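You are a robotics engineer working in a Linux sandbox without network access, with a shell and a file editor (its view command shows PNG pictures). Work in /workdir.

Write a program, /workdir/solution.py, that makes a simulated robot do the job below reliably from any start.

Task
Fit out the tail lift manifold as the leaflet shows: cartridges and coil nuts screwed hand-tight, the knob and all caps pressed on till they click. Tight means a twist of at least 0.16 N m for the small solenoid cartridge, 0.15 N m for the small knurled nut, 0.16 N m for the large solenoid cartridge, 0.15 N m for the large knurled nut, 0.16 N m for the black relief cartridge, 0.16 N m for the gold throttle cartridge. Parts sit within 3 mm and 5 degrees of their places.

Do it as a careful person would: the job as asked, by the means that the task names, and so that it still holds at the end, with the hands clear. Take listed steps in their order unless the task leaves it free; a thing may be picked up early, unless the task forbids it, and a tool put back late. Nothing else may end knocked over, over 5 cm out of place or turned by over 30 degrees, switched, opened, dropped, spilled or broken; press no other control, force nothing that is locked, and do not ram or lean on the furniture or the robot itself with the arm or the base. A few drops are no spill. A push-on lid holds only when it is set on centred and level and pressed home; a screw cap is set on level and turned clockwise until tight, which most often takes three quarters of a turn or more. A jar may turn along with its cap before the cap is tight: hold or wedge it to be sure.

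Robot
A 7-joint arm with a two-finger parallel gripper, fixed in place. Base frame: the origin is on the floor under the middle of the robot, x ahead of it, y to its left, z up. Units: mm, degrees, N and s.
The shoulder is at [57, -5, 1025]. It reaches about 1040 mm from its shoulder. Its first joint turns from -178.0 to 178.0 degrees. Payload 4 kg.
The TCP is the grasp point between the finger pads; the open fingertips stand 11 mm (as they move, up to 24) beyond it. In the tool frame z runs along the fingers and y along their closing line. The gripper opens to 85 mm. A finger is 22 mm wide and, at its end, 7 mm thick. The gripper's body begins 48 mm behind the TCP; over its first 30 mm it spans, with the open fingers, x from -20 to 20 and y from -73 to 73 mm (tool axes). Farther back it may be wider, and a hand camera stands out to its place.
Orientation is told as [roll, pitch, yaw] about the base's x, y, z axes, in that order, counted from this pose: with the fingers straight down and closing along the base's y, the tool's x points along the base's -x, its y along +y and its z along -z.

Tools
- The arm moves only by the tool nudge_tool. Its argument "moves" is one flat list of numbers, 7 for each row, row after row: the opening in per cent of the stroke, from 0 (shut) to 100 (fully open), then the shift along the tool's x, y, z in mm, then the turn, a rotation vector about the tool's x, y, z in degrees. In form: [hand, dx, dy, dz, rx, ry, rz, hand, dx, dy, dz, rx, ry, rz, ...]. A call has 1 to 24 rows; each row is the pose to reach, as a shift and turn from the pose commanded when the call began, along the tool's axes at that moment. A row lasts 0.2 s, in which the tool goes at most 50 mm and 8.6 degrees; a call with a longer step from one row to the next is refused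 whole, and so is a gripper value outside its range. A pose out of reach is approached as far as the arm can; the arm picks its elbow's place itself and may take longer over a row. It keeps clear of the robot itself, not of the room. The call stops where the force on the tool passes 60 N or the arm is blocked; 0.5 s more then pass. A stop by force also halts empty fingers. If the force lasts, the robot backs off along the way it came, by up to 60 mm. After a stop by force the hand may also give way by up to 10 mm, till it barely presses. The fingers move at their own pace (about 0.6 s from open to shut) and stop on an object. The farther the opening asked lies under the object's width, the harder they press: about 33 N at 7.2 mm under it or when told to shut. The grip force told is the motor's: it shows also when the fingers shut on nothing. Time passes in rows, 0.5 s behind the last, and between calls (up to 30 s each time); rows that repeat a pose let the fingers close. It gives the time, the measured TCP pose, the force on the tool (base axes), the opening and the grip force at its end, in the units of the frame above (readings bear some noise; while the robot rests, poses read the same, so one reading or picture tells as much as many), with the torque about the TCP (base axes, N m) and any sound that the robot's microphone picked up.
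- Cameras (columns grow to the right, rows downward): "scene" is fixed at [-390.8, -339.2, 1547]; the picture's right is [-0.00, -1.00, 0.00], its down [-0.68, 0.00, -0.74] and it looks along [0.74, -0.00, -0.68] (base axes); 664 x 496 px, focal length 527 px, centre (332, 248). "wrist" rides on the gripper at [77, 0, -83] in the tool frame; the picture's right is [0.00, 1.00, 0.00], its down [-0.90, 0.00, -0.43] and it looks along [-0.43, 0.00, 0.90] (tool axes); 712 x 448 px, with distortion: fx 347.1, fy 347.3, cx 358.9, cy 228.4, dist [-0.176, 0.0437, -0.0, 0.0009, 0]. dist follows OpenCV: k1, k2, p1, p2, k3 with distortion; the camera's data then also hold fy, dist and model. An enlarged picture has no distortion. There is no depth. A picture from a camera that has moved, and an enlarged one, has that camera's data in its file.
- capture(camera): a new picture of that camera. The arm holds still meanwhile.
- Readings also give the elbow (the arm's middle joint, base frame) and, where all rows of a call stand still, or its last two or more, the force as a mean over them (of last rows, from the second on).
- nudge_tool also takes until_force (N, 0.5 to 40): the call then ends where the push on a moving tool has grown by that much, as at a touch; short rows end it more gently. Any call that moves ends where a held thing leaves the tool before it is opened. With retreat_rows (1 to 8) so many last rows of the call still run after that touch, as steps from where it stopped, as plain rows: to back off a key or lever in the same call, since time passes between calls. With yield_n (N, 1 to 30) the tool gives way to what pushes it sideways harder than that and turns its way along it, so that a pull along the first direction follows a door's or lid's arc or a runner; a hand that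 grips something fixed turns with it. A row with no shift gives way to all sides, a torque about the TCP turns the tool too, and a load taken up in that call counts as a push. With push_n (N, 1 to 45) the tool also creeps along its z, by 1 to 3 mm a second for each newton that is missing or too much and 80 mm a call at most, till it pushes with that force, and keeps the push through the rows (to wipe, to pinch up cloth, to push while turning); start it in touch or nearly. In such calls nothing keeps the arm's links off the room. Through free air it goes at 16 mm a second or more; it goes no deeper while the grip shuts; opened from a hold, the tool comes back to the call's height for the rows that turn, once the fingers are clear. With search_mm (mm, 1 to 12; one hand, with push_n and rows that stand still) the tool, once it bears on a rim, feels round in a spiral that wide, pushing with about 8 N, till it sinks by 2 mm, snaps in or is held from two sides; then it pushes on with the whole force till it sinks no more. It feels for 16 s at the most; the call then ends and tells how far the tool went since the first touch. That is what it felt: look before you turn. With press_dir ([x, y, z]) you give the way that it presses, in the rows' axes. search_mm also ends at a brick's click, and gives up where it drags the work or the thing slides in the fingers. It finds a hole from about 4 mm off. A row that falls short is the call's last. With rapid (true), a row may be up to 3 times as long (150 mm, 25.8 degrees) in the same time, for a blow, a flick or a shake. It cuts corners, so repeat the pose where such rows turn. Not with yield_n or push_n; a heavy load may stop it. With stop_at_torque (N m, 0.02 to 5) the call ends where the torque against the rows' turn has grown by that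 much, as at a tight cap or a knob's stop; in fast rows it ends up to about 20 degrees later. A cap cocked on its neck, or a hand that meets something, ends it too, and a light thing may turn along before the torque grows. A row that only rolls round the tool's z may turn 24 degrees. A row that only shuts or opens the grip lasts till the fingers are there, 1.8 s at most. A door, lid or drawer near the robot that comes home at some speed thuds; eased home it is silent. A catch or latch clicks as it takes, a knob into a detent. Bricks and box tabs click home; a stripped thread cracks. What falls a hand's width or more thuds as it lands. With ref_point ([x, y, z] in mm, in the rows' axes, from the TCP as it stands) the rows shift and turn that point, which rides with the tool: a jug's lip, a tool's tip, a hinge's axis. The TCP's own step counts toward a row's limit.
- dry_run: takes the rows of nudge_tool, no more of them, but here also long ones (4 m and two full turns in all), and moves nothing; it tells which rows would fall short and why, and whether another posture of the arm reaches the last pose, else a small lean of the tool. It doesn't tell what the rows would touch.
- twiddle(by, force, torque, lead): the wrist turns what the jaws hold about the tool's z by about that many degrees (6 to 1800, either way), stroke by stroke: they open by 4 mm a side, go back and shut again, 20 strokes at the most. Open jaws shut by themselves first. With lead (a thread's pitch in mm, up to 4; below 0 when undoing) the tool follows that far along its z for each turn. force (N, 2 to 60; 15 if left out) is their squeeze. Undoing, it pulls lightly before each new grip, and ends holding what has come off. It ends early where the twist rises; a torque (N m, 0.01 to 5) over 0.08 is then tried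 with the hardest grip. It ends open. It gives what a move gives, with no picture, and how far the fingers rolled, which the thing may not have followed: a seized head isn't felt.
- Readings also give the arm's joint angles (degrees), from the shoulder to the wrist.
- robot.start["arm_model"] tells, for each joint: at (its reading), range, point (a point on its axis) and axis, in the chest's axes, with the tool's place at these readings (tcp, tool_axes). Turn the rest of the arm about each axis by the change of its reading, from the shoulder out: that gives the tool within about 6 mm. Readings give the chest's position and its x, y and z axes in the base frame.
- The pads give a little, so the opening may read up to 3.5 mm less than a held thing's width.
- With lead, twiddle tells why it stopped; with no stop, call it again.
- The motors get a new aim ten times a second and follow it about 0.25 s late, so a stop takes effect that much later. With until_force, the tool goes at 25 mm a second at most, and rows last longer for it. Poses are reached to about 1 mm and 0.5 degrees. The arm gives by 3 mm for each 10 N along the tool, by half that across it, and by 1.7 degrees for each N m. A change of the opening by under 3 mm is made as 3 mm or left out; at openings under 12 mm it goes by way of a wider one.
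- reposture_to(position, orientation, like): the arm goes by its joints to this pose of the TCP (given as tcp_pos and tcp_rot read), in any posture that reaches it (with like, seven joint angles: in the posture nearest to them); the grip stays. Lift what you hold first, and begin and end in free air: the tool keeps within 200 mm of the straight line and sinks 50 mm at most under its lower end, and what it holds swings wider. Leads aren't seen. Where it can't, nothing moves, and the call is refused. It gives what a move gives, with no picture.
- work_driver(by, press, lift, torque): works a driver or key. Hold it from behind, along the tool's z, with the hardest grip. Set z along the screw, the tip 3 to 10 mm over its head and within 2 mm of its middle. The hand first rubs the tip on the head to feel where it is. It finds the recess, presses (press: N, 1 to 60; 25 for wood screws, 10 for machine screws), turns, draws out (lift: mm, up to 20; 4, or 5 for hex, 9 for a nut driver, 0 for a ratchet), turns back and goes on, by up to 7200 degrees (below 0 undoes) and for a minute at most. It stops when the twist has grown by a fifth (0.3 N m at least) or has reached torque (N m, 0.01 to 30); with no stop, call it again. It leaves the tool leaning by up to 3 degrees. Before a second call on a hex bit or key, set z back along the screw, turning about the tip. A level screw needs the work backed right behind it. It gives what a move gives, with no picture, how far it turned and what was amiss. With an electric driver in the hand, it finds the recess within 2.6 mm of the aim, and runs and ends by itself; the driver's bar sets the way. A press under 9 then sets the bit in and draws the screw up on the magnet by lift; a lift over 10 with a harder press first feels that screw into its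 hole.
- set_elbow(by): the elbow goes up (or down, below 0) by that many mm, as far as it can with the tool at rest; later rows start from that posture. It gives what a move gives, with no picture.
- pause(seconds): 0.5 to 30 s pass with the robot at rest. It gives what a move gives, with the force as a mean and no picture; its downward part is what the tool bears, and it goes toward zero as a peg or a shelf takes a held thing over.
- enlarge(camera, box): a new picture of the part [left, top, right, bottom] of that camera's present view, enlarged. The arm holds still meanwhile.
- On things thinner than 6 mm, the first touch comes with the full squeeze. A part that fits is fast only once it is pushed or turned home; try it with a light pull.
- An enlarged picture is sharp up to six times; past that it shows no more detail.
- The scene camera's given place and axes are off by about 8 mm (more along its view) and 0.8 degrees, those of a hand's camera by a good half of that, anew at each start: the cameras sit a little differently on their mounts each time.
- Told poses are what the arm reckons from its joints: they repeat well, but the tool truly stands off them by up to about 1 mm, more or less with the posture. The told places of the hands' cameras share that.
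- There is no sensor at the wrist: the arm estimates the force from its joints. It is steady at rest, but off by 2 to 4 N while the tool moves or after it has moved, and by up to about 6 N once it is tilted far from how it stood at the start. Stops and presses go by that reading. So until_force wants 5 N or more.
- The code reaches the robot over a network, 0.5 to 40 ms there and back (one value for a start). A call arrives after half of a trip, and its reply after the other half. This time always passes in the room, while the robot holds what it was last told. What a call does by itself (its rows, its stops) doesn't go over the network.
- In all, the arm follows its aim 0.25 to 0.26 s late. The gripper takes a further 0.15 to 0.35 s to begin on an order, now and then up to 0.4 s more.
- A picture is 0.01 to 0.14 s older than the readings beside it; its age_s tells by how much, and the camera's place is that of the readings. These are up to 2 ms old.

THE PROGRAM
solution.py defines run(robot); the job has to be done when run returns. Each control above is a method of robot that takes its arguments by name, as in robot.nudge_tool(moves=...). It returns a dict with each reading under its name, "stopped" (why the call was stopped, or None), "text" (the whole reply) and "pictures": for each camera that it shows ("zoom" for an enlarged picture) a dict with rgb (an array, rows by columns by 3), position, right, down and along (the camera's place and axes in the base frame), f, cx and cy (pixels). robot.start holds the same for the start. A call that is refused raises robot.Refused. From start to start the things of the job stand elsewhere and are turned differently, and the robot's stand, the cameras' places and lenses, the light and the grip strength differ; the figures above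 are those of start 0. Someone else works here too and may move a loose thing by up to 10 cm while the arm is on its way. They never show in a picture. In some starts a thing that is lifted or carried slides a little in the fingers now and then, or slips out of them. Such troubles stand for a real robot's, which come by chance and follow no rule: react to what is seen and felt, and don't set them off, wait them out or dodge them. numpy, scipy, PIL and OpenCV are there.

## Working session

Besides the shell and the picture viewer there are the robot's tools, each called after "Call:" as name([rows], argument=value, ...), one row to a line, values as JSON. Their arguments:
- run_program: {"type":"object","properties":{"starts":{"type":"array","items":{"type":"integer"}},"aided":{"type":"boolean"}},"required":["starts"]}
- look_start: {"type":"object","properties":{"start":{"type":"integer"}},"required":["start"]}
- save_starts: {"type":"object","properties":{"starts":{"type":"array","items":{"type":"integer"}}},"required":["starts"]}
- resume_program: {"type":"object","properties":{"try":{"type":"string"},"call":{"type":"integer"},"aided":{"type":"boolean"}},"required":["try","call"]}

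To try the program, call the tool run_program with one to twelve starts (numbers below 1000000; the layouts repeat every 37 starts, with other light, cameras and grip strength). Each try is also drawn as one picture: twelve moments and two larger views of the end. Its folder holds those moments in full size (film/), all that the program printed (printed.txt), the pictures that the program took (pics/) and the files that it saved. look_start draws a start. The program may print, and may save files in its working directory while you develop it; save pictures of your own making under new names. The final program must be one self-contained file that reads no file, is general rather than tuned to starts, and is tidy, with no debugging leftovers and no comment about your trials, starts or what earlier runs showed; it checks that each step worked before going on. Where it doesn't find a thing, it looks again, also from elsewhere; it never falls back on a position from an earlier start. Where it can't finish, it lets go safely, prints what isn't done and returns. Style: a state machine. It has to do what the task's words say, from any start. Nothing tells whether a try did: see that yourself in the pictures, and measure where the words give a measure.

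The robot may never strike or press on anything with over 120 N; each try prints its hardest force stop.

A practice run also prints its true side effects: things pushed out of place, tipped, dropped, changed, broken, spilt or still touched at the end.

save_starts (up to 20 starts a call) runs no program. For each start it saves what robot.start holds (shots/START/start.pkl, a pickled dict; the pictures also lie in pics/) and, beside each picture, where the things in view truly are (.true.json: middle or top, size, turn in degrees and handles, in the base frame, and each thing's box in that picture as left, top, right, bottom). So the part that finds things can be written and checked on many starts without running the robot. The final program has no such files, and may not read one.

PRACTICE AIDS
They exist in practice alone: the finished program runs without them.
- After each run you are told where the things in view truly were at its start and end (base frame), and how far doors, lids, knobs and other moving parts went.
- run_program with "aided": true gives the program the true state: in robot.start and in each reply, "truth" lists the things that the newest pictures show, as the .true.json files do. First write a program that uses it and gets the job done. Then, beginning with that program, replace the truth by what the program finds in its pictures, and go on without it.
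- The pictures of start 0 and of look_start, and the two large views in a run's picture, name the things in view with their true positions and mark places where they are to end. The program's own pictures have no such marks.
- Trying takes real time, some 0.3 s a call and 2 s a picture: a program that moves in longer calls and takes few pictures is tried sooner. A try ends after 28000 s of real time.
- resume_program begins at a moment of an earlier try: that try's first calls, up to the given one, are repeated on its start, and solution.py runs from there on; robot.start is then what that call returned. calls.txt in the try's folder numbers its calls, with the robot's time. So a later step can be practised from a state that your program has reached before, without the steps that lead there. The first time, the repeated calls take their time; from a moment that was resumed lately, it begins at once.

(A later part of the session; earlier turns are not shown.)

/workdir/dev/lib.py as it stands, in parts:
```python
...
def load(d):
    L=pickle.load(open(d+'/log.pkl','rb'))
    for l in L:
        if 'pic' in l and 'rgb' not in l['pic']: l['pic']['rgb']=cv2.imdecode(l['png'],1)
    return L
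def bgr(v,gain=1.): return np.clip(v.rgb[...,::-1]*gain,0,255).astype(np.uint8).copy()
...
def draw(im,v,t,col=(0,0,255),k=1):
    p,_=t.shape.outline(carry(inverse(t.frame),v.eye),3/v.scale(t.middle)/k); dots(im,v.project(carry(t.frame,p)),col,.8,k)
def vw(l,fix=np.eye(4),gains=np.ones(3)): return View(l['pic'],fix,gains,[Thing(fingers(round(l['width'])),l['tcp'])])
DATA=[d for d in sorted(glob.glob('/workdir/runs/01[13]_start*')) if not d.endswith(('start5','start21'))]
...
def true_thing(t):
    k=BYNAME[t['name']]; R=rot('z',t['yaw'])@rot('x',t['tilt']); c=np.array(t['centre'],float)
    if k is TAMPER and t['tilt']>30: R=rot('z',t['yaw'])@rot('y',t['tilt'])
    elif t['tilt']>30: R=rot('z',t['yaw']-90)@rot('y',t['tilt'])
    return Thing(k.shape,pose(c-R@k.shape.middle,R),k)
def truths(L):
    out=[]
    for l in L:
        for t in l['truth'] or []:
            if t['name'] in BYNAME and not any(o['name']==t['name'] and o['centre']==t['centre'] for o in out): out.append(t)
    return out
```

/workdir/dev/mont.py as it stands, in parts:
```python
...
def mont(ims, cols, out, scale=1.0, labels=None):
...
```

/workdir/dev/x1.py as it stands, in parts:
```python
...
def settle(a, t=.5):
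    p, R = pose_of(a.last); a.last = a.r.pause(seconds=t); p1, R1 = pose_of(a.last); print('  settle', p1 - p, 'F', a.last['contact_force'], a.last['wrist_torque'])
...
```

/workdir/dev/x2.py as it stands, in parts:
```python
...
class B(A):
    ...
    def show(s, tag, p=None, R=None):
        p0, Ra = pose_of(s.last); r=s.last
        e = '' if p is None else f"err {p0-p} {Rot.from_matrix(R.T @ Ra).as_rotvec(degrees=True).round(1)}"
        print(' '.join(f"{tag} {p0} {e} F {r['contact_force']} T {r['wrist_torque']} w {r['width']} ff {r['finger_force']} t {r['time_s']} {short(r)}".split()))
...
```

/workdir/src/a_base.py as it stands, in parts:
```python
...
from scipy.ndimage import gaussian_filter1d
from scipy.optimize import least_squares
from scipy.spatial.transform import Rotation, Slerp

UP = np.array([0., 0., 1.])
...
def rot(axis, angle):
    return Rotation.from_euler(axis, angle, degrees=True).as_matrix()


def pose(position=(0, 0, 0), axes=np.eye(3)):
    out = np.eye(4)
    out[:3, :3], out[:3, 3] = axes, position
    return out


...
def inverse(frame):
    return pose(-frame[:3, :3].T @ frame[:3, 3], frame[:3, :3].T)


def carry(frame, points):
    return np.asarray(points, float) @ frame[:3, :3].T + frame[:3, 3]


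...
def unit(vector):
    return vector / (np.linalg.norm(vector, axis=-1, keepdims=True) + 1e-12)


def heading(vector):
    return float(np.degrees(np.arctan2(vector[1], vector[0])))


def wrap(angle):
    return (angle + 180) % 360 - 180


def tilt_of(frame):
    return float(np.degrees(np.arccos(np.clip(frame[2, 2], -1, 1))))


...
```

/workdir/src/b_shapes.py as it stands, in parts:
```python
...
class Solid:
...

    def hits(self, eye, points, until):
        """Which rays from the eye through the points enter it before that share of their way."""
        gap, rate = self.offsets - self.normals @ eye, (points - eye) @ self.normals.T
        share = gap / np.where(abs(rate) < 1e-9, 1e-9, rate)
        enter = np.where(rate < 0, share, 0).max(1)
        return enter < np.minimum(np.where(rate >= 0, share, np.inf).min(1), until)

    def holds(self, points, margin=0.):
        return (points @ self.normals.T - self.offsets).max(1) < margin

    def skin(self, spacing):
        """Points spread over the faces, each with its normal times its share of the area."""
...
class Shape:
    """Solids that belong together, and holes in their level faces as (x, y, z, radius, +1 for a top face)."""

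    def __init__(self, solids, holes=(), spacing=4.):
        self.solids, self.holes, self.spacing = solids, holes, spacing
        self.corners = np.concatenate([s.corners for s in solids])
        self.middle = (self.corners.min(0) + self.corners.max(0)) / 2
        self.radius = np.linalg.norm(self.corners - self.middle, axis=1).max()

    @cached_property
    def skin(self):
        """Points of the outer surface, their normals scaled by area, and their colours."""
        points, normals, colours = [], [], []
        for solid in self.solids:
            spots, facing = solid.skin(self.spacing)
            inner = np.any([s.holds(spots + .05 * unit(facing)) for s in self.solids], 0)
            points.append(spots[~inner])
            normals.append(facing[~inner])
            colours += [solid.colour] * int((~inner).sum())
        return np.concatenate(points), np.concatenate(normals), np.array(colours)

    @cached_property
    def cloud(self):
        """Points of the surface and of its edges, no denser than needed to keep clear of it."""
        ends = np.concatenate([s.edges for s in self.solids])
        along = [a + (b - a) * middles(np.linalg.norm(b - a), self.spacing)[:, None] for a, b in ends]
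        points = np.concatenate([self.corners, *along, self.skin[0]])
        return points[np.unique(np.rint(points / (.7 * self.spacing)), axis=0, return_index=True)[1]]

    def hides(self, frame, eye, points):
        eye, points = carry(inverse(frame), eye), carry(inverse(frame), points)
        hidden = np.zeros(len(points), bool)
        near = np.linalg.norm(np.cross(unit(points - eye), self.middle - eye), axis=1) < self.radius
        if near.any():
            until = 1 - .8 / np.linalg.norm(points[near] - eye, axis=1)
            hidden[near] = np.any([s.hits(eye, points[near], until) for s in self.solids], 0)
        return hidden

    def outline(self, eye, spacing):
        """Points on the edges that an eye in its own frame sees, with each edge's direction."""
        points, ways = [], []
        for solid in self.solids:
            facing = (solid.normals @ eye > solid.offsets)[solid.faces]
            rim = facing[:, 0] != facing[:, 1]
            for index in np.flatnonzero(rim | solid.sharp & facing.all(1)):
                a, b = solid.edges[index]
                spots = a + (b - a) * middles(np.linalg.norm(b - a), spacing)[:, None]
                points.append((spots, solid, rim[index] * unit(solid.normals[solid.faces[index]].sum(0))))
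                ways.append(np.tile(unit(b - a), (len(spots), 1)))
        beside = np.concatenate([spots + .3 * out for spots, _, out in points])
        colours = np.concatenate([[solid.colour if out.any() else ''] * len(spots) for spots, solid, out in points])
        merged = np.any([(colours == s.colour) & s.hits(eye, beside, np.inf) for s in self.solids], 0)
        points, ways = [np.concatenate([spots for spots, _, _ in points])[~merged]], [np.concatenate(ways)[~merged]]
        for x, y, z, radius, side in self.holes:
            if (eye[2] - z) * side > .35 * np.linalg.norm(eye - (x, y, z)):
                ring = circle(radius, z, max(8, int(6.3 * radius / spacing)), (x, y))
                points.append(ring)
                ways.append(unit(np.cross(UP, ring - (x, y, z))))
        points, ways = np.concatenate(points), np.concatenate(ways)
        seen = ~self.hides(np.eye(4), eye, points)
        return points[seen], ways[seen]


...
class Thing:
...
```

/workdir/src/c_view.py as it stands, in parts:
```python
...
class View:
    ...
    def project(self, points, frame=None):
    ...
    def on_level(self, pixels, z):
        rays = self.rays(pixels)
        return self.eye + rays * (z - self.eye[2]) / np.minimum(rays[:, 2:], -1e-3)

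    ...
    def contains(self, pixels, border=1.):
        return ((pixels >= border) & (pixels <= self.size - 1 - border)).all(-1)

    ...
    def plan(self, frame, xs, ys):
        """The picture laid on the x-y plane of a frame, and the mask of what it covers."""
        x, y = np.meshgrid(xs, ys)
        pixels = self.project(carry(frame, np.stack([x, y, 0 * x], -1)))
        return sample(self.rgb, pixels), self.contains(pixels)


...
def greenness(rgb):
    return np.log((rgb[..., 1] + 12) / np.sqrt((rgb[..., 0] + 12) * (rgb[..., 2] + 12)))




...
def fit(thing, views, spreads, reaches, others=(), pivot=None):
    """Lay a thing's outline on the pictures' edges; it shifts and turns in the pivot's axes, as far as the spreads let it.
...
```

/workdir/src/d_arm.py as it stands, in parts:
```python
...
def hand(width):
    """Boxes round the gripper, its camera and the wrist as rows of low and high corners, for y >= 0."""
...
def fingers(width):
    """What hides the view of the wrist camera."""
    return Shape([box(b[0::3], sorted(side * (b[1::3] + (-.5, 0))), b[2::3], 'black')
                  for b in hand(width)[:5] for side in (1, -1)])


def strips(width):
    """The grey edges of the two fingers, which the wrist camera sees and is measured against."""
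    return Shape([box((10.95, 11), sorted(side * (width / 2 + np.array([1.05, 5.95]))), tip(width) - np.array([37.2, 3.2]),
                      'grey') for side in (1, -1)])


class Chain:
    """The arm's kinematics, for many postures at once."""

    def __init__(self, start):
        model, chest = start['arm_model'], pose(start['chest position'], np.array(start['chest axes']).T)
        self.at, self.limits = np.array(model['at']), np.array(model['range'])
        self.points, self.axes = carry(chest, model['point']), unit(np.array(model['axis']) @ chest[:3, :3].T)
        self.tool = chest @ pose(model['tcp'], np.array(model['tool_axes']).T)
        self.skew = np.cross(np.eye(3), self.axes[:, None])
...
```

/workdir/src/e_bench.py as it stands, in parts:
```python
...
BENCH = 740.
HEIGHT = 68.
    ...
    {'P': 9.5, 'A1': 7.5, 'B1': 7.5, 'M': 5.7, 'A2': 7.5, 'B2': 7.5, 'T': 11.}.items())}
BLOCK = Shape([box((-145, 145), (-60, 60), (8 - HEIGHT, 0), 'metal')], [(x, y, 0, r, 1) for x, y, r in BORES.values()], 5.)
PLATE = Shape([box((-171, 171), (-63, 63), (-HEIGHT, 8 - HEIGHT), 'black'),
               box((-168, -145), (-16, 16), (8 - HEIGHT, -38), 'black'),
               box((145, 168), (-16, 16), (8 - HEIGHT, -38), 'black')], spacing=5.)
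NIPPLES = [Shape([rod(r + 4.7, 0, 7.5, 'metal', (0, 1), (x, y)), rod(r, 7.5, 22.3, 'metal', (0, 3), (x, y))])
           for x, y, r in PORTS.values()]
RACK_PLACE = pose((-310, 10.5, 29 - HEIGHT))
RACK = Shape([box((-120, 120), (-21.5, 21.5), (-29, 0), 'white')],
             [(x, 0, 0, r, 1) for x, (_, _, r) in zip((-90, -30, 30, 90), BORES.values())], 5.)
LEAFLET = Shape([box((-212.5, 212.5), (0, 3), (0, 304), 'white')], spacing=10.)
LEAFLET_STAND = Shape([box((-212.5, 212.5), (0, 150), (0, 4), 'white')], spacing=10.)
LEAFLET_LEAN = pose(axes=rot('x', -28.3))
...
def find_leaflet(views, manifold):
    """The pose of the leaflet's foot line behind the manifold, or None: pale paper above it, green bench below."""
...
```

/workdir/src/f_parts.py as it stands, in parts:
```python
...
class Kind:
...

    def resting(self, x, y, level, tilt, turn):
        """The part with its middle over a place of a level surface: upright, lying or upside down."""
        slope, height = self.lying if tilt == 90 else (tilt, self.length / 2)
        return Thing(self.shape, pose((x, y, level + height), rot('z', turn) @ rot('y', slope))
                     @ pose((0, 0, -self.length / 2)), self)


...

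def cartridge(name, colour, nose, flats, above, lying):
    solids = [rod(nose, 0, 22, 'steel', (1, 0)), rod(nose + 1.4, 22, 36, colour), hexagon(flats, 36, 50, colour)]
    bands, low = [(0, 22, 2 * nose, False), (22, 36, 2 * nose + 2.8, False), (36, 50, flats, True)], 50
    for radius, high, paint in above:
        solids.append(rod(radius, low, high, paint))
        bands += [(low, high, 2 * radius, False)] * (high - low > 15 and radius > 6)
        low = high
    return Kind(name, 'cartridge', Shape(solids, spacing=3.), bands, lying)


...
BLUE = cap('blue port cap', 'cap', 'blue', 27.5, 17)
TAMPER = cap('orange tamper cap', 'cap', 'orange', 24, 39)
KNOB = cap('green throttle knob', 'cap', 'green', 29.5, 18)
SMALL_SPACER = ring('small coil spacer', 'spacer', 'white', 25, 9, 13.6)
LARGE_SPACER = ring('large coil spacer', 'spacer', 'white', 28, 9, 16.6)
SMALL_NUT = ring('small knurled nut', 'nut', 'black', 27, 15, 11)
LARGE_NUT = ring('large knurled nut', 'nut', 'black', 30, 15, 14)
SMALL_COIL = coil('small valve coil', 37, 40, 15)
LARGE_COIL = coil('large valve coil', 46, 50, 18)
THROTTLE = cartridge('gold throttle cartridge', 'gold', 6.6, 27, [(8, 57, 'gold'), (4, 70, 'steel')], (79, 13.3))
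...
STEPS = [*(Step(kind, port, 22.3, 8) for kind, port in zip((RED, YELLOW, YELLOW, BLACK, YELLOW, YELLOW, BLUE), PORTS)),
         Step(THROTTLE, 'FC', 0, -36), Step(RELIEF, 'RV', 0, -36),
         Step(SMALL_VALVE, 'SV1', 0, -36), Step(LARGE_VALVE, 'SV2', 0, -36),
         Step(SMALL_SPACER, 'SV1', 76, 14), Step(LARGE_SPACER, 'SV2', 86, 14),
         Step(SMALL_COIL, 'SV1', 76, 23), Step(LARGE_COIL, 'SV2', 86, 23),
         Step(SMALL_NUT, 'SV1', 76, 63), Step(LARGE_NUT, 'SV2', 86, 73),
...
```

View /workdir/tmp/a.png

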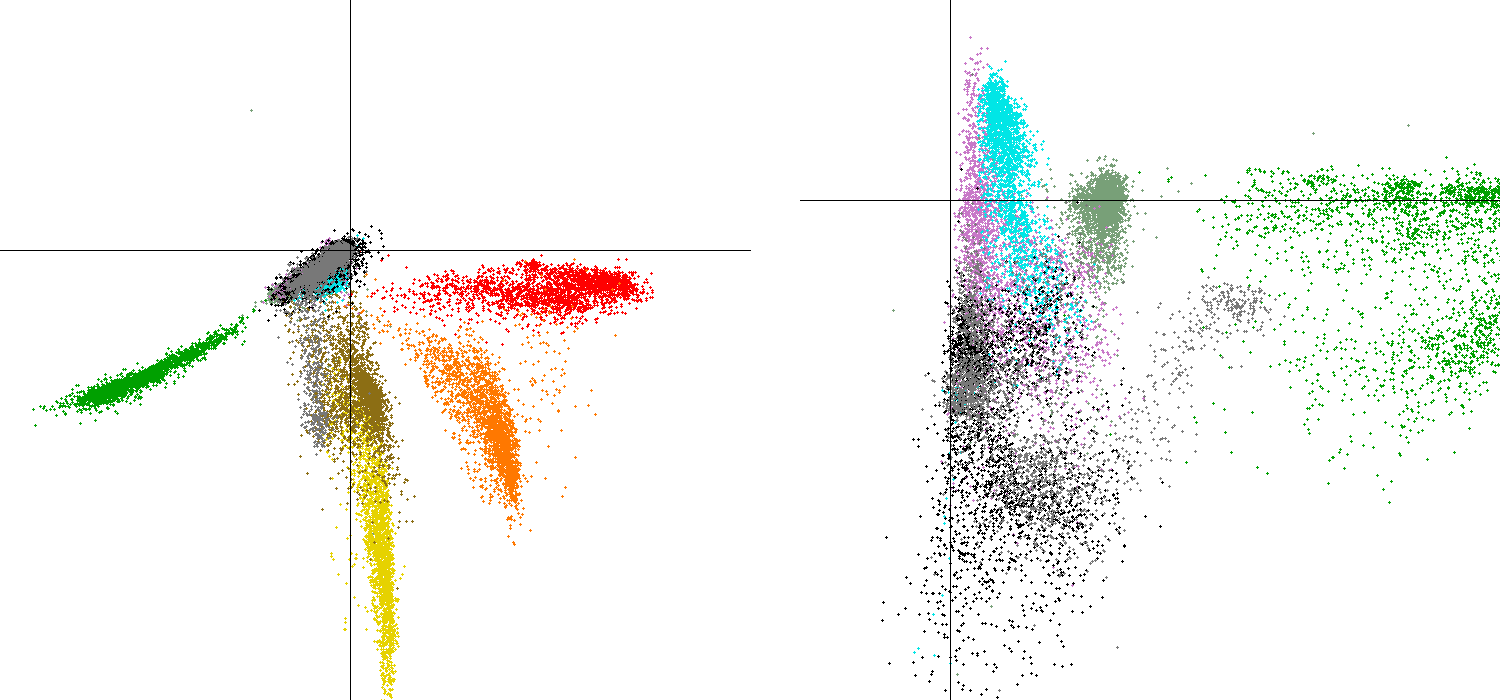

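```bash
cd /workdir && python - <<'E'
import re
s=open('src/b_shapes.py').read()
old=s[s.index('    def hits(self, eye, points, until):'):s.index('    def holds(')]
new='''    def entry(self, eye, rays):
        """After how many of its lengths each ray from the eye enters it; infinite where it misses."""
        gap, rate = self.offsets - self.normals @ eye, rays @ self.normals.T
        share = gap / np.where(abs(rate) < 1e-9, 1e-9, rate)
        enter = np.where(rate < 0, share, 0).max(-1)
        return np.where(enter < np.where(rate >= 0, share, np.inf).min(-1), enter, np.inf)

'''
s=s.replace(old,new)
s=s.replace("np.any([s.hits(eye, points[near], until) for s in self.solids], 0)","np.any([s.entry(eye, points[near] - eye) < until for s in self.solids], 0)")
s=s.replace("s.hits(eye, beside, np.inf) for","np.isfinite(s.entry(eye, beside - eye)) for")
s=s.replace('''    @cached_property
    def cloud(self):
        """Points of the surface and''','''    @cached_property
    def patches(self):
        """A thinned skin without the holes, enough to tell it by its colours."""
        points, normals, colours = self.skin
        keep = np.ones(len(points), bool)
        for x, y, z, radius, _ in self.holes:
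            keep &= np.linalg.norm(points - (x, y, z), axis=1) > radius + .5
        picks = np.random.default_rng(0).permutation(np.flatnonzero(keep))[:360]
        return points[picks], normals[picks] * keep.sum() / len(picks), colours[picks]

    @cached_property
    def cloud(self):
        """Points of the surface and''')
open('src/b_shapes.py','w').write(s.rstrip('\n')+'\n\n\n')
s=open('src/d_arm.py').read()
s=s[:s.index('def strips(width):')]+s[s.index('class Chain:'):]
open('src/d_arm.py','w').write(s)
s=open('src/f_parts.py').read()
for a,b in (("'black', 27, 15, 11","'black', 28, 15, 11"),("'black', 30, 15, 14","'black', 31, 15, 14"),("coil', 37, 40","coil', 36.6, 40"),("coil', 46, 50","coil', 45.6, 50"),("'orange', 24, 39","'orange', 23.8, 38.7"),("'green', 29.5, 18","'green', 29.8, 18")):
    assert a in s; s=s.replace(a,b)
open('src/f_parts.py','w').write(s)
E
cat > src/g_find.py <<'E'


# ---------------------------------------------------------------- finding the loose parts

BENCH_COLOUR = np.array([110, 150, 125])
MISFIT = 4.
# Each paint's spread and its tones in shade and in light: log red / green, log blue / green, log brightness.
PAINTS = {'bench': [(.035, (-.22, -.14, -.85), (-.29, -.165, .15))],
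          'red': [(.13, (.45, -.16, -.9), (1.05, -.14, .2))],
          'yellow': [(.13, (.02, -.7, -.6), (.15, -1.3, .4)), (.13, (.1, -1.2, -.1), (.15, -1.6, .4))],
          'orange': [(.12, (.35, -.4, -.7), (.63, -.85, .35))],
          'green': [(.12, (-.6, -.38, -.85), (-1., -.58, .08))],
          'blue': [(.14, (-.3, .35, -.9), (-.35, .75, .2))],
          'gold': [(.13, (-.05, -.45, -1.1), (.1, -.7, .4))],
          'steel': [(.05, (-.12, -.08, -1.), (-.04, -.02, .45))],
          'metal': [(.05, (-.1, -.06, -1.8), (-.04, -.02, .45))],
          'white': [(.05, (-.12, -.14, -.3), (-.04, -.08, .5))],
          'black': [(.06, (-.1, -.06, -2.2), (-.05, -.03, -.6))],
          'coil': [(.06, (-.1, -.06, -2.), (-.06, -.03, -.5)), (.08, (-.14, -.35, -1.2), (-.13, -.7, -.6))]}


def balance(views):
    """The gains that give the bench its usual colour."""
    pixels = np.concatenate([view.rgb[::4, ::4].reshape(-1, 3) for view in views])
    return BENCH_COLOUR / np.median(pixels[(greenness(pixels) > .1) & (pixels[:, 1] > 60)], 0)


def bench_top(views, manifold, step=6.):
    """The outline of as much of the bench as the pictures show."""
    level = manifold @ pose((0, 0, -HEIGHT))
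    xs, ys = np.arange(-900, 900, step), np.arange(-600, 600, step)
    plans = [view.plan(level, xs, ys) for view in views]
    green = np.any([covered & (misfit(tones_of(rgb), 'bench') < 2) for rgb, covered in plans], 0)
    _, labels, sizes, _ = cv2.connectedComponentsWithStats(cv2.erode(np.uint8(green), np.ones((3, 3))))
    rows, columns = np.nonzero(labels == 1 + sizes[1:, 4].argmax())
    return ConvexHull(carry(level, np.c_[xs[columns], ys[rows], 0 * rows])[:, :2]).equations


def beyond(top, points):
    """How far each point lies outside the bench's outline."""
    return (points[..., :2] @ top[:, :2].T + top[:, 2]).max(-1)


def tones_of(rgb):
    logs = np.log(rgb + 15)
    return np.stack([logs[..., 0] - logs[..., 1], logs[..., 2] - logs[..., 1], logs.max(-1) - np.log(165)], -1)


def misfit(tones, paint):
    worst = np.full(tones.shape[:-1], MISFIT, np.float32)
    for spread, shade, light in PAINTS[paint]:
        scale = np.float32([spread, spread, .15])
        offset, way = (tones - np.float32(shade)) / scale, np.float32(np.subtract(light, shade)) / scale
        offset -= np.clip(offset @ way / (way @ way), 0, 1)[..., None] * way
        worst = np.minimum(worst, (offset * offset).sum(-1) / 2)
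    return worst


class Chart:
    """A picture with, for each pixel, how badly the bench and the things known so far account for its colour."""

    def __init__(self, view, top, things):
        self.view, self.misfits = view, {}
        self.tones = tones_of(cv2.GaussianBlur(view.rgb, (0, 0), .6))
        coarse = np.stack(np.meshgrid(*(np.arange(size // 8) * 8 + 3.5 for size in view.size)), -1)
        rays, floor = (values.reshape(*coarse.shape[:2], 3) for values in
                       (view.rays(coarse.reshape(-1, 2)), view.on_level(coarse.reshape(-1, 2), BENCH)))
        self.rays = unit(cv2.resize(rays, tuple(view.size)))
        self.depth = np.full(self.rays.shape[:2], np.inf, np.float32)
        self.unexplained = self.misfit('bench') * (cv2.resize(beyond(top, floor), tuple(view.size)) < 0)
        for thing in (*view.blockers, *things):
            self.add(thing)

    def misfit(self, paint):
        if paint not in self.misfits:
            self.misfits[paint] = misfit(self.tones, paint) if paint in PAINTS else np.zeros_like(self.depth)
        return self.misfits[paint]

    def add(self, thing):
        pixels = self.view.project(thing.cloud)
        if not self.view.contains(pixels, -5).any():
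            return
        low, high = np.maximum(pixels.min(0) - 6, 0).astype(int), (pixels.max(0) + 7).astype(int)
        window = np.s_[low[1]:high[1], low[0]:high[0]]
        eye, rays = carry(inverse(thing.frame), self.view.eye), self.rays[window][::2, ::2] @ thing.frame[:3, :3]
        fringe = np.ones((1 + 2 * int(np.clip(1.5 * self.view.scale(thing.middle), 2, 4)),) * 2)
        height, width = self.depth[window].shape
        for solid in thing.shape.solids:
            depth = solid.entry(eye, rays).repeat(2, 0).repeat(2, 1)[:height, :width]
            self.depth[window] = np.minimum(self.depth[window], depth)
            covered = cv2.dilate(np.uint8(np.isfinite(depth)), fringe) > 0
            self.unexplained[window] = np.minimum(self.unexplained[window],
                                                  np.where(covered, self.misfit(solid.colour)[window], MISFIT))

    def weigh(self, shape, frames, count=None):
        """For a shape in each of these poses: what it would account for, and how much of it is in sight, in mm2."""
        points, normals, colours = (values[:count] for values in shape.patches)
        axes = frames[:, :3, :3].transpose(0, 2, 1)
        spots = points @ axes + frames[:, None, :3, 3]
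        pixels, sight = self.view.project(spots), self.view.eye - spots
        distance = np.linalg.norm(sight, axis=-1)
        area = np.maximum(((normals @ axes) * sight).sum(-1) / distance, 0) * len(shape.patches[0]) / len(points)
        x, y = np.moveaxis(np.clip(np.rint(pixels).astype(int), 0, self.view.size - 1), -1, 0)
        area *= self.view.contains(pixels) & (distance < self.depth[y, x] + 3)
        gain = self.unexplained[y, x]
        for colour in set(colours):
            gain[:, colours == colour] -= self.misfit(colour)[y[:, colours == colour], x[:, colours == colour]]
        return np.array([(gain * area).sum(1) / MISFIT, area.sum(1)])

    def hints(self, shape):
        """Pixels that nothing known accounts for and that have one of the shape's colours."""
        best = np.min([self.misfit(solid.colour) for solid in shape.solids], 0)
        mask = cv2.morphologyEx(np.uint8(self.unexplained - best > 1.5), cv2.MORPH_OPEN, np.ones((3, 3)))
        return np.argwhere(mask[::2, ::2])[:, ::-1] * 2.


def weigh(charts, shape, frames, count=None):
    return sum(chart.weigh(shape, np.array(frames), count) for chart in charts)


def polish(charts, thing):
    """Shift and turn a part on its level till it accounts for the most."""
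    frame = thing.frame
    for step in (3, 3, 2, 2, 1, 1, .5):
        pivot = pose(carry(frame, thing.shape.middle))
        frames = [pivot @ pose((x * step, y * step, 0), TURNS[step * turn]) @ inverse(pivot) @ frame
                  for x, y, turn in product((0, -1, 1), repeat=3)]
        frame = frames[weigh(charts, thing.shape, frames)[0].argmax()]
    return Thing(thing.shape, frame, thing.kind)


TURNS = {step: rot('z', 2.5 * step) for step in np.arange(-3, 3.1, .5)}


def proposals(charts, kind, bench, tilts):
    """A few resting poses of that kind of part that the pictures speak for."""
    frames, hints = [], [(chart.view, chart.hints(kind.shape)) for chart in charts]
    hints = [(view, pixels) for view, pixels in hints if len(pixels)]
    for tilt, level in product(tilts, bench.levels) if hints else ():
        turns = range(0, 360, 15) if tilt == 90 else range(0, 360, 45) if kind.family == 'coil' else (0,)
        poses = np.array([kind.resting(0, 0, level, tilt, turn).frame for turn in turns])
        step, height = 6. if len(turns) > 1 else 3., carry(poses[0], (0, 0, kind.length / 2))[2]
        spots = np.concatenate([view.on_level(pixels, height) for view, pixels in hints])
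        spots = np.unique(np.rint(spots / step), axis=0) * (step, step, 0)
        spots = spots[(bench.level_at(spots) == level) & (beyond(bench.top, spots) < 10)]
        moved = np.tile(poses, (len(spots), 1, 1))
        moved[:, :3, 3] += spots.repeat(len(poses), 0)
        frames.extend(moved)
    if hints and kind.family == 'cartridge':
        frames.extend(bench.manifold @ RACK_PLACE @ pose((x, y, -23)) for x, y, *_ in RACK.holes)
    if not frames:
        return []
    frames = np.array(frames)
    frames = frames[np.argsort(-weigh(charts, kind.shape, frames, 60)[0])[:1500]]
    scores, found = weigh(charts, kind.shape, frames)[0], []
    middles = frames[:, :3, :3] @ kind.shape.middle + frames[:, :3, 3]
    while len(found) < 8 and scores.max() > .05 * kind.area:
        best = scores.argmax()
        found.append(polish(charts, Thing(kind.shape, frames[best], kind)))
        scores[(np.linalg.norm(middles - middles[best], axis=1) < 15) & (frames[:, :3, 2] @ frames[best, :3, 2] > .7)] = 0
    return found


def search(charts, wanted, bench, tilts):
    """Parts of the wanted kinds, the one that accounts for most of the pictures first."""
    wanted, found = list(wanted), []
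    options = [thing for kind in dict.fromkeys(wanted) for thing in proposals(charts, kind, bench, tilts(kind))]
    while options:
        gains, areas = np.array([weigh(charts, thing.shape, [thing.frame])[:, 0] for thing in options]).T
        likely = gains > .22 * areas + .1 * np.array([thing.kind.area for thing in options])
        if not likely.any():
            break
        best = options[np.where(likely, gains, 0).argmax()]
        best.score = (gains[options.index(best)] / areas[options.index(best)], areas[options.index(best)] / best.kind.area)
        found.append(best)
        wanted.remove(best.kind)
        options = [thing for thing, keep in zip(options, likely) if keep and thing is not best and thing.kind in wanted]
        for chart in charts:
            chart.add(best)
    return found


class Bench:
    """What is known to stand on the bench."""

    levels = (BENCH, BENCH + 8)

    def __init__(self, manifold, leaflet, top):
        self.manifold, self.top = manifold, top
        self.fixed = [Thing(shape, manifold) for shape in (BLOCK, PLATE, *NIPPLES)] + [Thing(RACK, manifold @ RACK_PLACE)]
        self.fixed += [Thing(LEAFLET, leaflet @ LEAFLET_LEAN), Thing(LEAFLET_STAND, leaflet)]

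    def level_at(self, points):
        level = np.full(len(points), BENCH)
        for thing, height in ((self.fixed[1], 8), (self.fixed[0], HEIGHT), (self.fixed[-3], 29)):
            local = carry(inverse(thing.frame), points)
            level[(abs(local[:, :2]) < thing.shape.corners[:, :2].max(0)).all(1)] = BENCH + height
        return level
E
python - <<'E'
s=open('/workdir/src/a_base.py').read()
s=s.replace("from scipy.optimize import least_squares\n","from scipy.optimize import least_squares\nfrom scipy.spatial import ConvexHull\n")
open('/workdir/src/a_base.py','w').write(s)
s=open('/workdir/src/f_parts.py').read()
s=s.replace('''    def resting(''','''    @cached_property
    def area(self):
        """The size of its outline, on average over all sides."""
        return np.linalg.norm(self.shape.skin[1], axis=1).sum() / 4

    def resting(''')
open('/workdir/src/f_parts.py','w').write(s)
s=open('/workdir/src/e_bench.py').read()
s=s.replace("(0, 304), 'white')","(0, 304), 'print')").replace("(0, 4), 'white')","(0, 4), 'print')").replace("(-29, 0), 'white')","(-29, 0), 'print')")
open('/workdir/src/e_bench.py','w').write(s)
s=open('/workdir/src/d_arm.py').read()
s=s.replace("b[2::3], 'black')","b[2::3], 'print')").replace("for b in hand(width)[:5]","for b in hand(width)[:6]")
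open('/workdir/src/d_arm.py','w').write(s)
E
cat > dev/t_find.py <<'E'
exec(open('dev/lib.py').read())
def one(d):
    out=[]; L=load(d); fix,M=pickle.load(open(d+'/cal.pkl','rb')); t0=time.time()
    Ls=[l for l in L if l['tag'] in('survey',)]; gains=balance([vw(l,fix) for l in Ls]); V=[vw(l,fix,gains) for l in Ls]
    B=Bench(M,find_leaflet(V,M),bench_top(V,M)); t1=time.time()
    C=[Chart(v,B.top,B.fixed) for v in V]; t2=time.time()
    F=search(C,[s.kind for s in STEPS],B,lambda k:(0,90) if k.family=='cartridge' else (90,) if k is TAMPER else (0,))
    out.append(f'{d} {len(F)} {t1-t0:.1f} {t2-t1:.1f} {time.time()-t2:.1f}')
    TT=truths(L) or json.load(open(glob.glob(f"shots/{d.split('start')[1]}/pics/*scene*.true.json")[0]))['things']
    for t in TT:
        T=true_thing(t); c=[f for f in F if f.kind is T.kind]
        if not c: out.append('   missing '+t['name']); continue
        f=min(c,key=lambda f:np.linalg.norm(f.middle-T.middle)); e=f.middle-T.middle; a=np.degrees(np.arccos(np.clip(f.frame[:3,2]@T.frame[:3,2],-1,1)))
        ya=wrap(heading(f.frame[:3,1])-heading(T.frame[:3,1])) if T.kind.family=='coil' else 0
        if np.linalg.norm(e)>3 or a>6 or abs(ya)>15 or f.score[0]<.45: out.append(f'   {t["name"]} {e} {a:.0f} {ya:.0f} {np.array(f.score)}')
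    ims=[]
    for c in C:
        im=bgr(c.view); im[c.unexplained>3]=(255,0,255)
        for f in F: draw(im,c.view,f)
        ims.append(im)
    mont(ims,2,f'tmp/f{d.split("start")[1]}.png'); return '\n'.join(out)
from multiprocessing import Pool
cv2.setNumThreads(1)
with Pool(2) as p:
    for r in p.imap(one,[d for d in DATA if len(sys.argv)<2 or d.split('start')[1] in sys.argv]): print(r,flush=True)
E
export OMP_NUM_THREADS=1 OPENBLAS_NUM_THREADS=1; python dev/t_find.py
```

```text
/workdir/runs/011_start0 18 0.8 1.6 31.9
   small valve coil [ -51.14 -101.14    0.  ] 0 -109 [0.67 4.22]
   missing large valve coil
   small knurled nut [289.5 164.5   0.5] 0 0 [0.88 3.  ]
   large solenoid cartridge [-2. -1.  1.] 8 0 [0.6  3.87]
   large knurled nut [-151.5   -8.5    0.5] 0 0 [0.51 1.59]
   orange tamper cap [ 0.   0.  -0.1] 177 0 [0.7  2.85]
   red port cap [ 1.  -1.   0.5] 0 0 [0.42 1.56]
   black port cap [104.5 229.5   0.5] 0 0 [0.75 3.1 ]
/workdir/runs/011_start1 18 0.7 1.5 34.5
   missing large valve coil
   large solenoid cartridge [ 3.  -1.5  0. ] 0 0 [0.62 3.44]
   large knurled nut [109.  276.    0.5] 0 0 [0.57 1.96]
   black relief cartridge [ 318.5 -171.5   25. ] 80 0 [0.7  2.55]
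   orange tamper cap [ 1.  -0.5 -0.1] 178 0 [0.54 4.06]
   black port cap [ 87.  327.    0.5] 0 0 [0.75 3.55]
/workdir/runs/011_start2 18 0.8 1.2 33.3
   small valve coil [-227.64  -81.86    0.  ] 0 26 [0.82 2.87]
   missing large valve coil
   small solenoid cartridge [2.  2.  0.5] 1 0 [0.44 2.84]
   small knurled nut [  -1.  -379.     0.5] 0 0 [0.9  4.53]
   large solenoid cartridge [-0.5  8.   0. ] 1 0 [0.46 1.99]
   large knurled nut [292.5 514.    0.5] 0 0 [0.77 1.99]
   black relief cartridge [ 1.5 -0.5  0. ] 4 0 [0.41 3.82]
   gold throttle cartridge [-300.5 -624.   -27.7] 79 0 [0.54 0.61]
   yellow port cap [ 1.  -2.   0.5] 0 0 [0.38 3.21]
   black port cap [367.  369.5   0.5] 0 0 [0.95 3.08]
/workdir/runs/013_start10 16 0.7 1.3 27.7
   small coil spacer [52.5 78.5  0.5] 0 0 [0.9  3.86]
   small valve coil [6.86 0.14 0.  ] 0 105 [0.59 0.96]
   large coil spacer [-52.  -79.    0.5] 0 0 [0.84 4.59]
   missing large valve coil
   small solenoid cartridge [456.5 160.5   0.5] 28 0 [0.77 2.67]
   small knurled nut [329.  -91.5   0.5] 0 0 [0.88 3.91]
   missing large solenoid cartridge
   missing large knurled nut
   orange tamper cap [ 0.5  0.  -0.1] 179 0 [0.75 2.81]
   yellow port cap [ 1.5 -1.5  0.5] 0 0 [0.4  2.66]
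   black port cap [0.5 0.5 0.5] 0 0 [0.37 3.21]
/workdir/runs/013_start13 17 0.9 1.5 32.7
   small coil spacer [-77.5 -37.5   0.5] 0 0 [0.81 1.54]
   large coil spacer [75.5 36.5  0.5] 0 0 [0.87 1.7 ]
   small solenoid cartridge [-335.  -254.5    0.5] 93 0 [0.71 2.51]
   small knurled nut [ 128.  -192.     0.5] 0 0 [0.9  3.89]
   large solenoid cartridge [ 285.5 -320.5    0. ] 10 0 [0.71 1.54]
   missing large knurled nut
   missing black relief cartridge
   red port cap [0.  0.  0.5] 0 0 [0.41 2.17]
   black port cap [291.  248.    0.5] 0 0 [0.68 2.88]
/workdir/runs/013_start17 18 0.5 1.3 29.0
   small valve coil [-3.   -1.55  0.  ] 0 24 [0.71 1.95]
   large valve coil [0.06 2.5  0.  ] 0 -24 [0.49 1.19]
   small knurled nut [100.5   3.5   0.5] 0 0 [0.82 4.96]
   missing large knurled nut
   orange tamper cap [ 0.5  0.5 -0.1] 179 0 [0.69 1.93]
   red port cap [-0.5  1.   0.5] 0 0 [0.3  1.73]
   black port cap [-9.  62.   0.5] 0 0 [0.82 3.1 ]
/workdir/runs/013_start26 17 0.8 1.3 30.5
   small valve coil [-2.    4.45  0.  ] 0 138 [0.57 2.73]
   large valve coil [-4.35 -1.65  0.  ] 0 -2 [0.58 1.55]
   small solenoid cartridge [-184.  -200.     0.5] 12 0 [0.76 2.9 ]
   small knurled nut [-130.  -192.5    0.5] 0 0 [0.76 4.51]
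   missing large solenoid cartridge
   missing large knurled nut
   orange tamper cap [-0.5 -0.5 -0.1] 179 0 [0.74 2.81]
   green throttle knob [0.5 0.5 0. ] 0 0 [0.42 3.7 ]
   black port cap [-167.   400.     0.5] 0 0 [0.89 4.62]
/workdir/runs/013_start29 17 0.7 1.2 30.3
   small coil spacer [ 20.  -90.    0.5] 0 0 [0.9  1.89]
   small valve coil [ -55.64 -105.14    0.  ] 0 28 [0.8 3. ]
   large coil spacer [-21.   91.    0.5] 0 0 [0.74 2.7 ]
   large valve coil [ 53.35 117.65   0.  ] 0 -74 [0.47 1.64]
   small solenoid cartridge [ 274.  -187.5    0.5] 31 0 [0.78 3.43]
   small knurled nut [-73.   56.    0.5] 0 0 [0.89 2.04]
   missing large solenoid cartridge
   missing large knurled nut
   black port cap [298.  201.    0.5] 0 0 [0.72 2.67]
/workdir/runs/013_start3 18 0.5 0.9 35.7
   small valve coil [ 143.45 -295.      0.  ] 0 166 [0.72 2.74]
   large valve coil [-136.15  299.65    0.  ] 0 -97 [0.45 1.55]
   large solenoid cartridge [-159. -680.    0.] 146 0 [0.77 1.44]
   gold throttle cartridge [-1.   0.  -3.7] 8 0 [0.56 2.36]
   orange tamper cap [-2.5  0.5 -0.1] 179 0 [0.47 3.15]
   missing black port cap
/workdir/runs/013_start33 17 0.5 0.9 32.5
   small coil spacer [120.   54.    0.5] 0 0 [0.87 1.65]
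   small valve coil [-122.86  -56.36    0.  ] 0 -2 [0.8  2.51]
   large coil spacer [-121.5  -56.5    0.5] 0 0 [0.83 1.81]
   missing large valve coil
   small solenoid cartridge [-2.5 -2.   0.5] 1 0 [0.6  4.54]
   small knurled nut [-119.5  -72.5    0.5] 0 0 [0.9  3.73]
   missing large knurled nut
   black relief cartridge [385.5 272.5  25. ] 80 0 [0.58 2.27]
   orange tamper cap [ 0.5  0.  -0.1] 178 0 [0.54 2.36]
   black port cap [524.5 487.    0.5] 0 0 [0.9  2.88]
/workdir/runs/013_start8 18 0.7 1.2 26.3
   large valve coil [-9.35  1.35  0.  ] 0 150 [0.34 1.17]
   small knurled nut [ -14.  -135.5    0.5] 0 0 [0.75 4.68]
   large knurled nut [ 13.5 138.    0.5] 0 0 [0.32 1.71]
   black relief cartridge [0. 0. 1.] 14 0 [0.45 3.63]
   orange tamper cap [-0.   0.  -0.1] 180 0 [0.61 1.9 ]
   missing black port cap
```

View /workdir/tmp/f10.png

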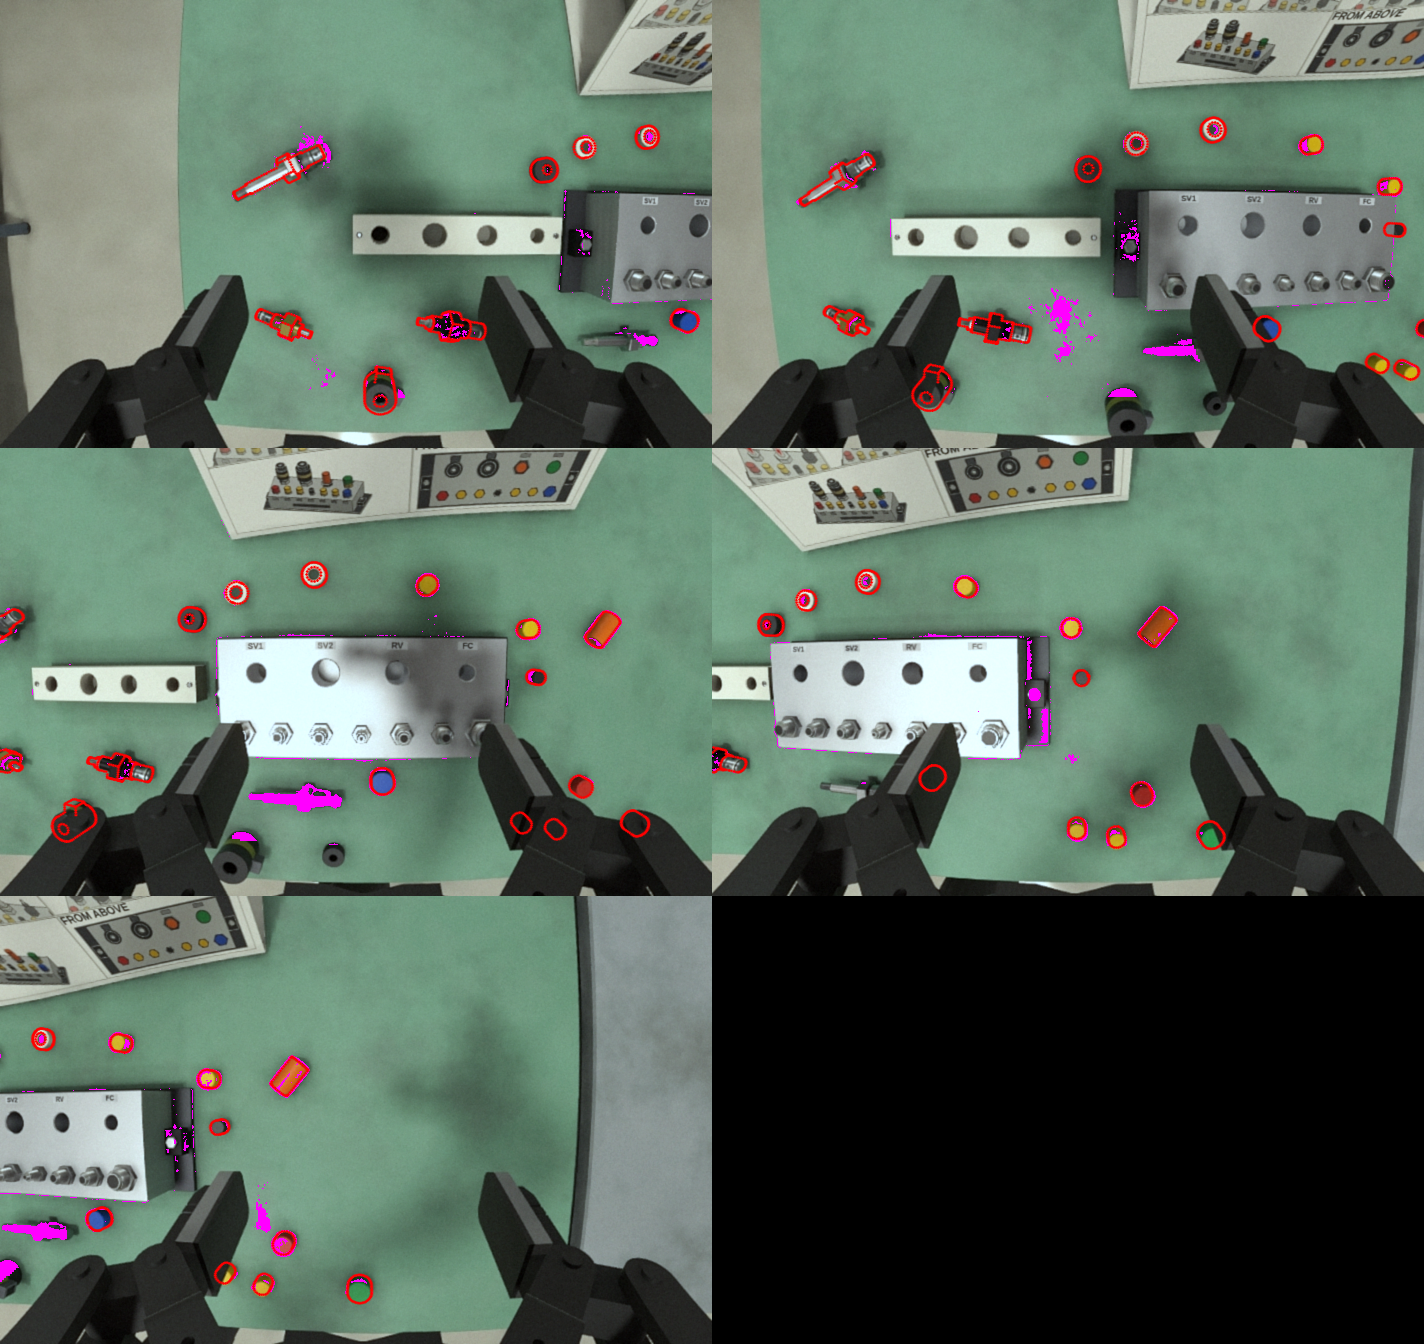

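```bash
cd /workdir && python - <<'E'
s=open('src/g_find.py').read()
a=s.index("# Each paint's spread"); b=s.index('def balance')
s=s[:a]+'''# Each paint's ranges of hue, saturation and brightness; the sides of neutral things take on the bench's green.
PAINTS = {'bench': [((198, 222), (.24, .4), (-.6, .3)), ((195, 230), (.2, .34), (-.9, -.25))],
          'red': [((-26, 6), (.3, 3), (-1.4, 1))],
          'orange': [((297, 325), (.45, 3), (-1.2, 1))],
          'yellow': [((264, 284), (.55, 3), (-.9, 1))],
          'gold': [((250, 295), (.2, 1.1), (-1.6, 1))],
          'green': [((200, 224), (.55, 3), (-1.3, .5))],
          'blue': [((85, 150), (.3, 3), (-1.3, 1))],
          'white': [((0, 360), (0, .19), (-.3, 1)), ((195, 260), (0, .27), (-.8, -.2))],
          'steel': [((0, 360), (0, .17), (-1.3, 1)), ((190, 240), (0, .29), (-1.3, -.25))],
          'black': [((0, 360), (0, .17), (-3, -.4)), ((190, 240), (0, .3), (-3, -.65))]}
PAINTS['metal'] = PAINTS['white'] + PAINTS['steel'] + PAINTS['black']
PAINTS['coil'] = PAINTS['black'] + [((225, 270), (.15, .9), (-2, -.3))]


'''+s[b:]
a=s.index("def tones_of"); b=s.index('class Chart')
s=s[:a]+'''def tones_of(rgb):
    logs = np.log(rgb + 15)
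    red, blue = logs[..., 0] - logs[..., 1], logs[..., 2] - logs[..., 1]
    return np.degrees(np.arctan2(blue, red)), np.hypot(red, blue), logs.max(-1) - np.float32(np.log(165))


def misfit(tones, paint):
    hue, saturation, light = tones
    least = np.full(hue.shape, MISFIT, np.float32)
    for hues, saturations, lights in PAINTS[paint]:
        turn = np.maximum(abs(wrap(hue - sum(hues) / 2)) - (hues[1] - hues[0]) / 2, 0) * saturation / 57.3
        least = np.minimum(least, (turn / .03) ** 2 + ((saturation - saturation.clip(*saturations)) / .03) ** 2
                           + ((light - light.clip(*lights)) / .12) ** 2)
    return least


'''+s[b:]
s=s.replace("np.nonzero(labels == 1 + sizes[1:, 4].argmax())","np.nonzero((labels > 0) & (sizes[labels, 4] > 60))")
s=s.replace("weigh(charts, kind.shape, frames, 60)[0])[:1500]]","weigh(charts, kind.shape, frames, 30)[0])[:600]]")
a=s.index("def search("); b=s.index('class Bench')
s=s[:a]+'''def settle(thing, views, others, reaches=(3, 1.5, 1)):
    """Fit a resting part by its edges; a lying cartridge may lean on something."""
    lying = 45 < tilt_of(thing.frame) < 135
    across = unit(np.cross(UP, thing.frame[:3, 2])) if lying else np.array([0., 1., 0.])
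    pivot = pose(thing.middle, np.c_[np.cross(across, UP), across, UP])
    leans = lying and thing.kind.family == 'cartridge'
    turns = lying or thing.kind.family in ('coil', 'cartridge')
    return fit(thing, views, (3, 3, .3 + leans, 0, 2 * leans, 8 * turns), reaches, others, pivot)


def search(charts, wanted, bench, tilts):
    """Parts of the wanted kinds, the one that accounts for most of the pictures first."""
    wanted, found, shares = list(wanted), [], {}
    for kind in dict.fromkeys(wanted):
        for thing in proposals(charts, kind, bench, tilts(kind)):
            thing, share = settle(thing, [chart.view for chart in charts], bench.fixed)
            shares[thing] = share
    options = list(shares)
    while options:
        gains, areas = np.array([weigh(charts, thing.shape, [thing.frame])[:, 0] for thing in options]).T
        likely = gains > .22 * areas + .1 * np.array([thing.kind.area for thing in options])
        if not likely.any():
            break
        best = options[(likely * gains * np.array([shares[thing] for thing in options]) ** 2).argmax()]
        best.score = (gains[options.index(best)] / areas[options.index(best)], areas[options.index(best)] / best.kind.area, shares[best])
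        best.rivals = [(t.kind.name, round(g), round(shares[t], 2)) for t, g in zip(options, gains) if np.linalg.norm(t.middle - best.middle) < 12]
        found.append(best)
        wanted.remove(best.kind)
        options = [thing for thing, keep in zip(options, likely) if keep and thing is not best and thing.kind in wanted]
        for chart in charts:
            chart.add(best)
    return found


'''+s[b:]
s=s.replace("scores.max() > .05 * kind.area","scores.max() > .2 * kind.area")
open('src/g_find.py','w').write(s)
s=open('src/e_bench.py').read()
s=s.replace("(-29, 0), 'print')","(-29, 0), 'metal')").replace("'black')","'metal')")
open('src/e_bench.py','w').write(s)
s=open('dev/t_find.py').read()
s=s.replace("or a>6 or","or min(a,180-a if f.kind is TAMPER else 99)>6 or").replace("{np.array(f.score)}')","{np.array(f.score)} {f.rivals if np.linalg.norm(e)>10 else str()}')").replace("f.score[0]<.45","f.score[0]<.35")
open('dev/t_find.py','w').write(s)
E
export OMP_NUM_THREADS=1 OPENBLAS_NUM_THREADS=1; python dev/t_find.py
```

```text
/workdir/runs/011_start0 17 0.8 1.5 36.5
   small valve coil [ 7.9   0.11 -0.54] 0 -90 [0.61 1.97 0.73] 
   missing small solenoid cartridge
   missing small knurled nut
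   large solenoid cartridge [-0.66 -1.2   0.46] 6 0 [0.72 3.89 0.71] 
   black port cap [106.   227.13   0.58] 0 0 [0.88 3.1  0.55] [('black port cap', 953, np.float64(0.55))]
/workdir/runs/011_start1 18 0.7 1.3 35.2
   large knurled nut [108.23 274.86   0.54] 0 0 [0.77 1.96 0.46] [('black port cap', 715, np.float64(0.28)), ('large knurled nut', 1110, np.float64(0.46))]
   missing black relief cartridge
   black port cap [ 86.8  328.79   0.39] 0 0 [0.73 3.72 0.42] [('black port cap', 945, np.float64(0.42))]
/workdir/runs/011_start2 18 0.6 1.1 31.5
   large coil spacer [  48.34 -496.98    0.52] 0 0 [0.61 1.91 0.27] [('large coil spacer', 596, np.float64(0.27))]
   large solenoid cartridge [-0.8  14.92 -0.66] 2 0 [0.62 1.95 0.5 ] [('large solenoid cartridge', 3096, np.float64(0.5)), ('large solenoid cartridge', 3096, np.float64(0.5))]
   missing black port cap
/workdir/runs/013_start10 16 0.6 1.0 27.4
   small valve coil [1.23 4.13 0.2 ] 0 -44 [0.69 0.73 0.86] 
   missing large valve coil
   missing small knurled nut
   missing black port cap
/workdir/runs/013_start13 17 0.8 1.3 35.4
   large coil spacer [  90.35 -512.85    0.52] 0 0 [0.58 1.01 0.11] [('large coil spacer', 302, np.float64(0.11)), ('large coil spacer', 254, np.float64(0.0))]
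   large valve coil [-1.55  0.89 -0.38] 0 19 [0.84 1.55 0.81] 
   small solenoid cartridge [ -53.47 -582.78    0.7 ] 96 0 [0.93 1.8  0.09] [('small solenoid cartridge', 2903, np.float64(0.09))]
   missing small knurled nut
   missing black relief cartridge
   black port cap [293.53 250.12   0.55] 0 0 [0.73 3.   0.5 ] [('black port cap', 766, np.float64(0.5))]
/workdir/runs/013_start17 19 0.6 1.2 34.9
   large valve coil [ 4.99  7.92 -0.12] 0 -110 [0.55 1.37 0.78] 
   large solenoid cartridge [-1.22  3.46 -1.58] 4 0 [0.71 3.14 0.42] 
   black port cap [271.07  16.77   0.51] 0 0 [0.32 2.81 0.62] [('black port cap', 312, np.float64(0.62))]
/workdir/runs/013_start26 18 0.7 1.1 32.8
   small valve coil [0.6  0.66 0.01] 0 -180 [0.69 2.61 0.36] 
   missing black port cap
/workdir/runs/013_start29 18 0.6 1.1 31.4
   small solenoid cartridge [ 25.33 -38.1    1.4 ] 17 0 [0.5  0.88 0.3 ] [('small solenoid cartridge', 769, np.float64(0.3))]
   small knurled nut [-72.47  56.49   0.52] 0 0 [0.96 2.04 0.53] [('small knurled nut', 1267, np.float64(0.53))]
   missing large knurled nut
   black port cap [296.71 198.36   0.51] 0 0 [0.71 2.93 0.59] [('black port cap', 727, np.float64(0.59))]
/workdir/runs/013_start3 17 0.7 1.1 35.2
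   small valve coil [ 9.54  4.02 -0.38] 0 -135 [0.71 1.81 0.79] [('gold throttle cartridge', 1040, np.float64(0.31)), ('small valve coil', 2793, np.float64(0.68)), ('small valve coil', 2446, np.float64(0.79))]
   missing large knurled nut
   missing black port cap
/workdir/runs/013_start33 17 0.5 0.9 33.4
   small coil spacer [ 204.77 -208.      0.57] 0 0 [0.72 2.85 0.41] [('small coil spacer', 857, np.float64(0.41))]
   small valve coil [ 2.25 -2.09 -0.26] 0 27 [0.77 2.68 0.74] 
   missing large coil spacer
   large valve coil [ 1.77 -1.61 -0.39] 0 25 [0.82 2.27 0.75] 
   small knurled nut [-499.74  -98.85    0.46] 0 0 [0.85 2.98 0.39] [('black port cap', 1061, np.float64(0.47)), ('small knurled nut', 1630, np.float64(0.39))]
   missing black relief cartridge
   black port cap [275.09 313.82   0.46] 0 0 [0.3  2.08 0.45] [('black port cap', 220, np.float64(0.45)), ('black port cap', 220, np.float64(0.45))]
/workdir/runs/013_start8 16 0.7 1.0 29.8
   missing small coil spacer
   small valve coil [-2.17 -1.32 -0.42] 0 18 [0.73 2.7  0.76] 
   missing small knurled nut
   black relief cartridge [-0.07 -0.74  0.37] 171 0 [0.6  3.86 0.49] 
   missing black port cap
```

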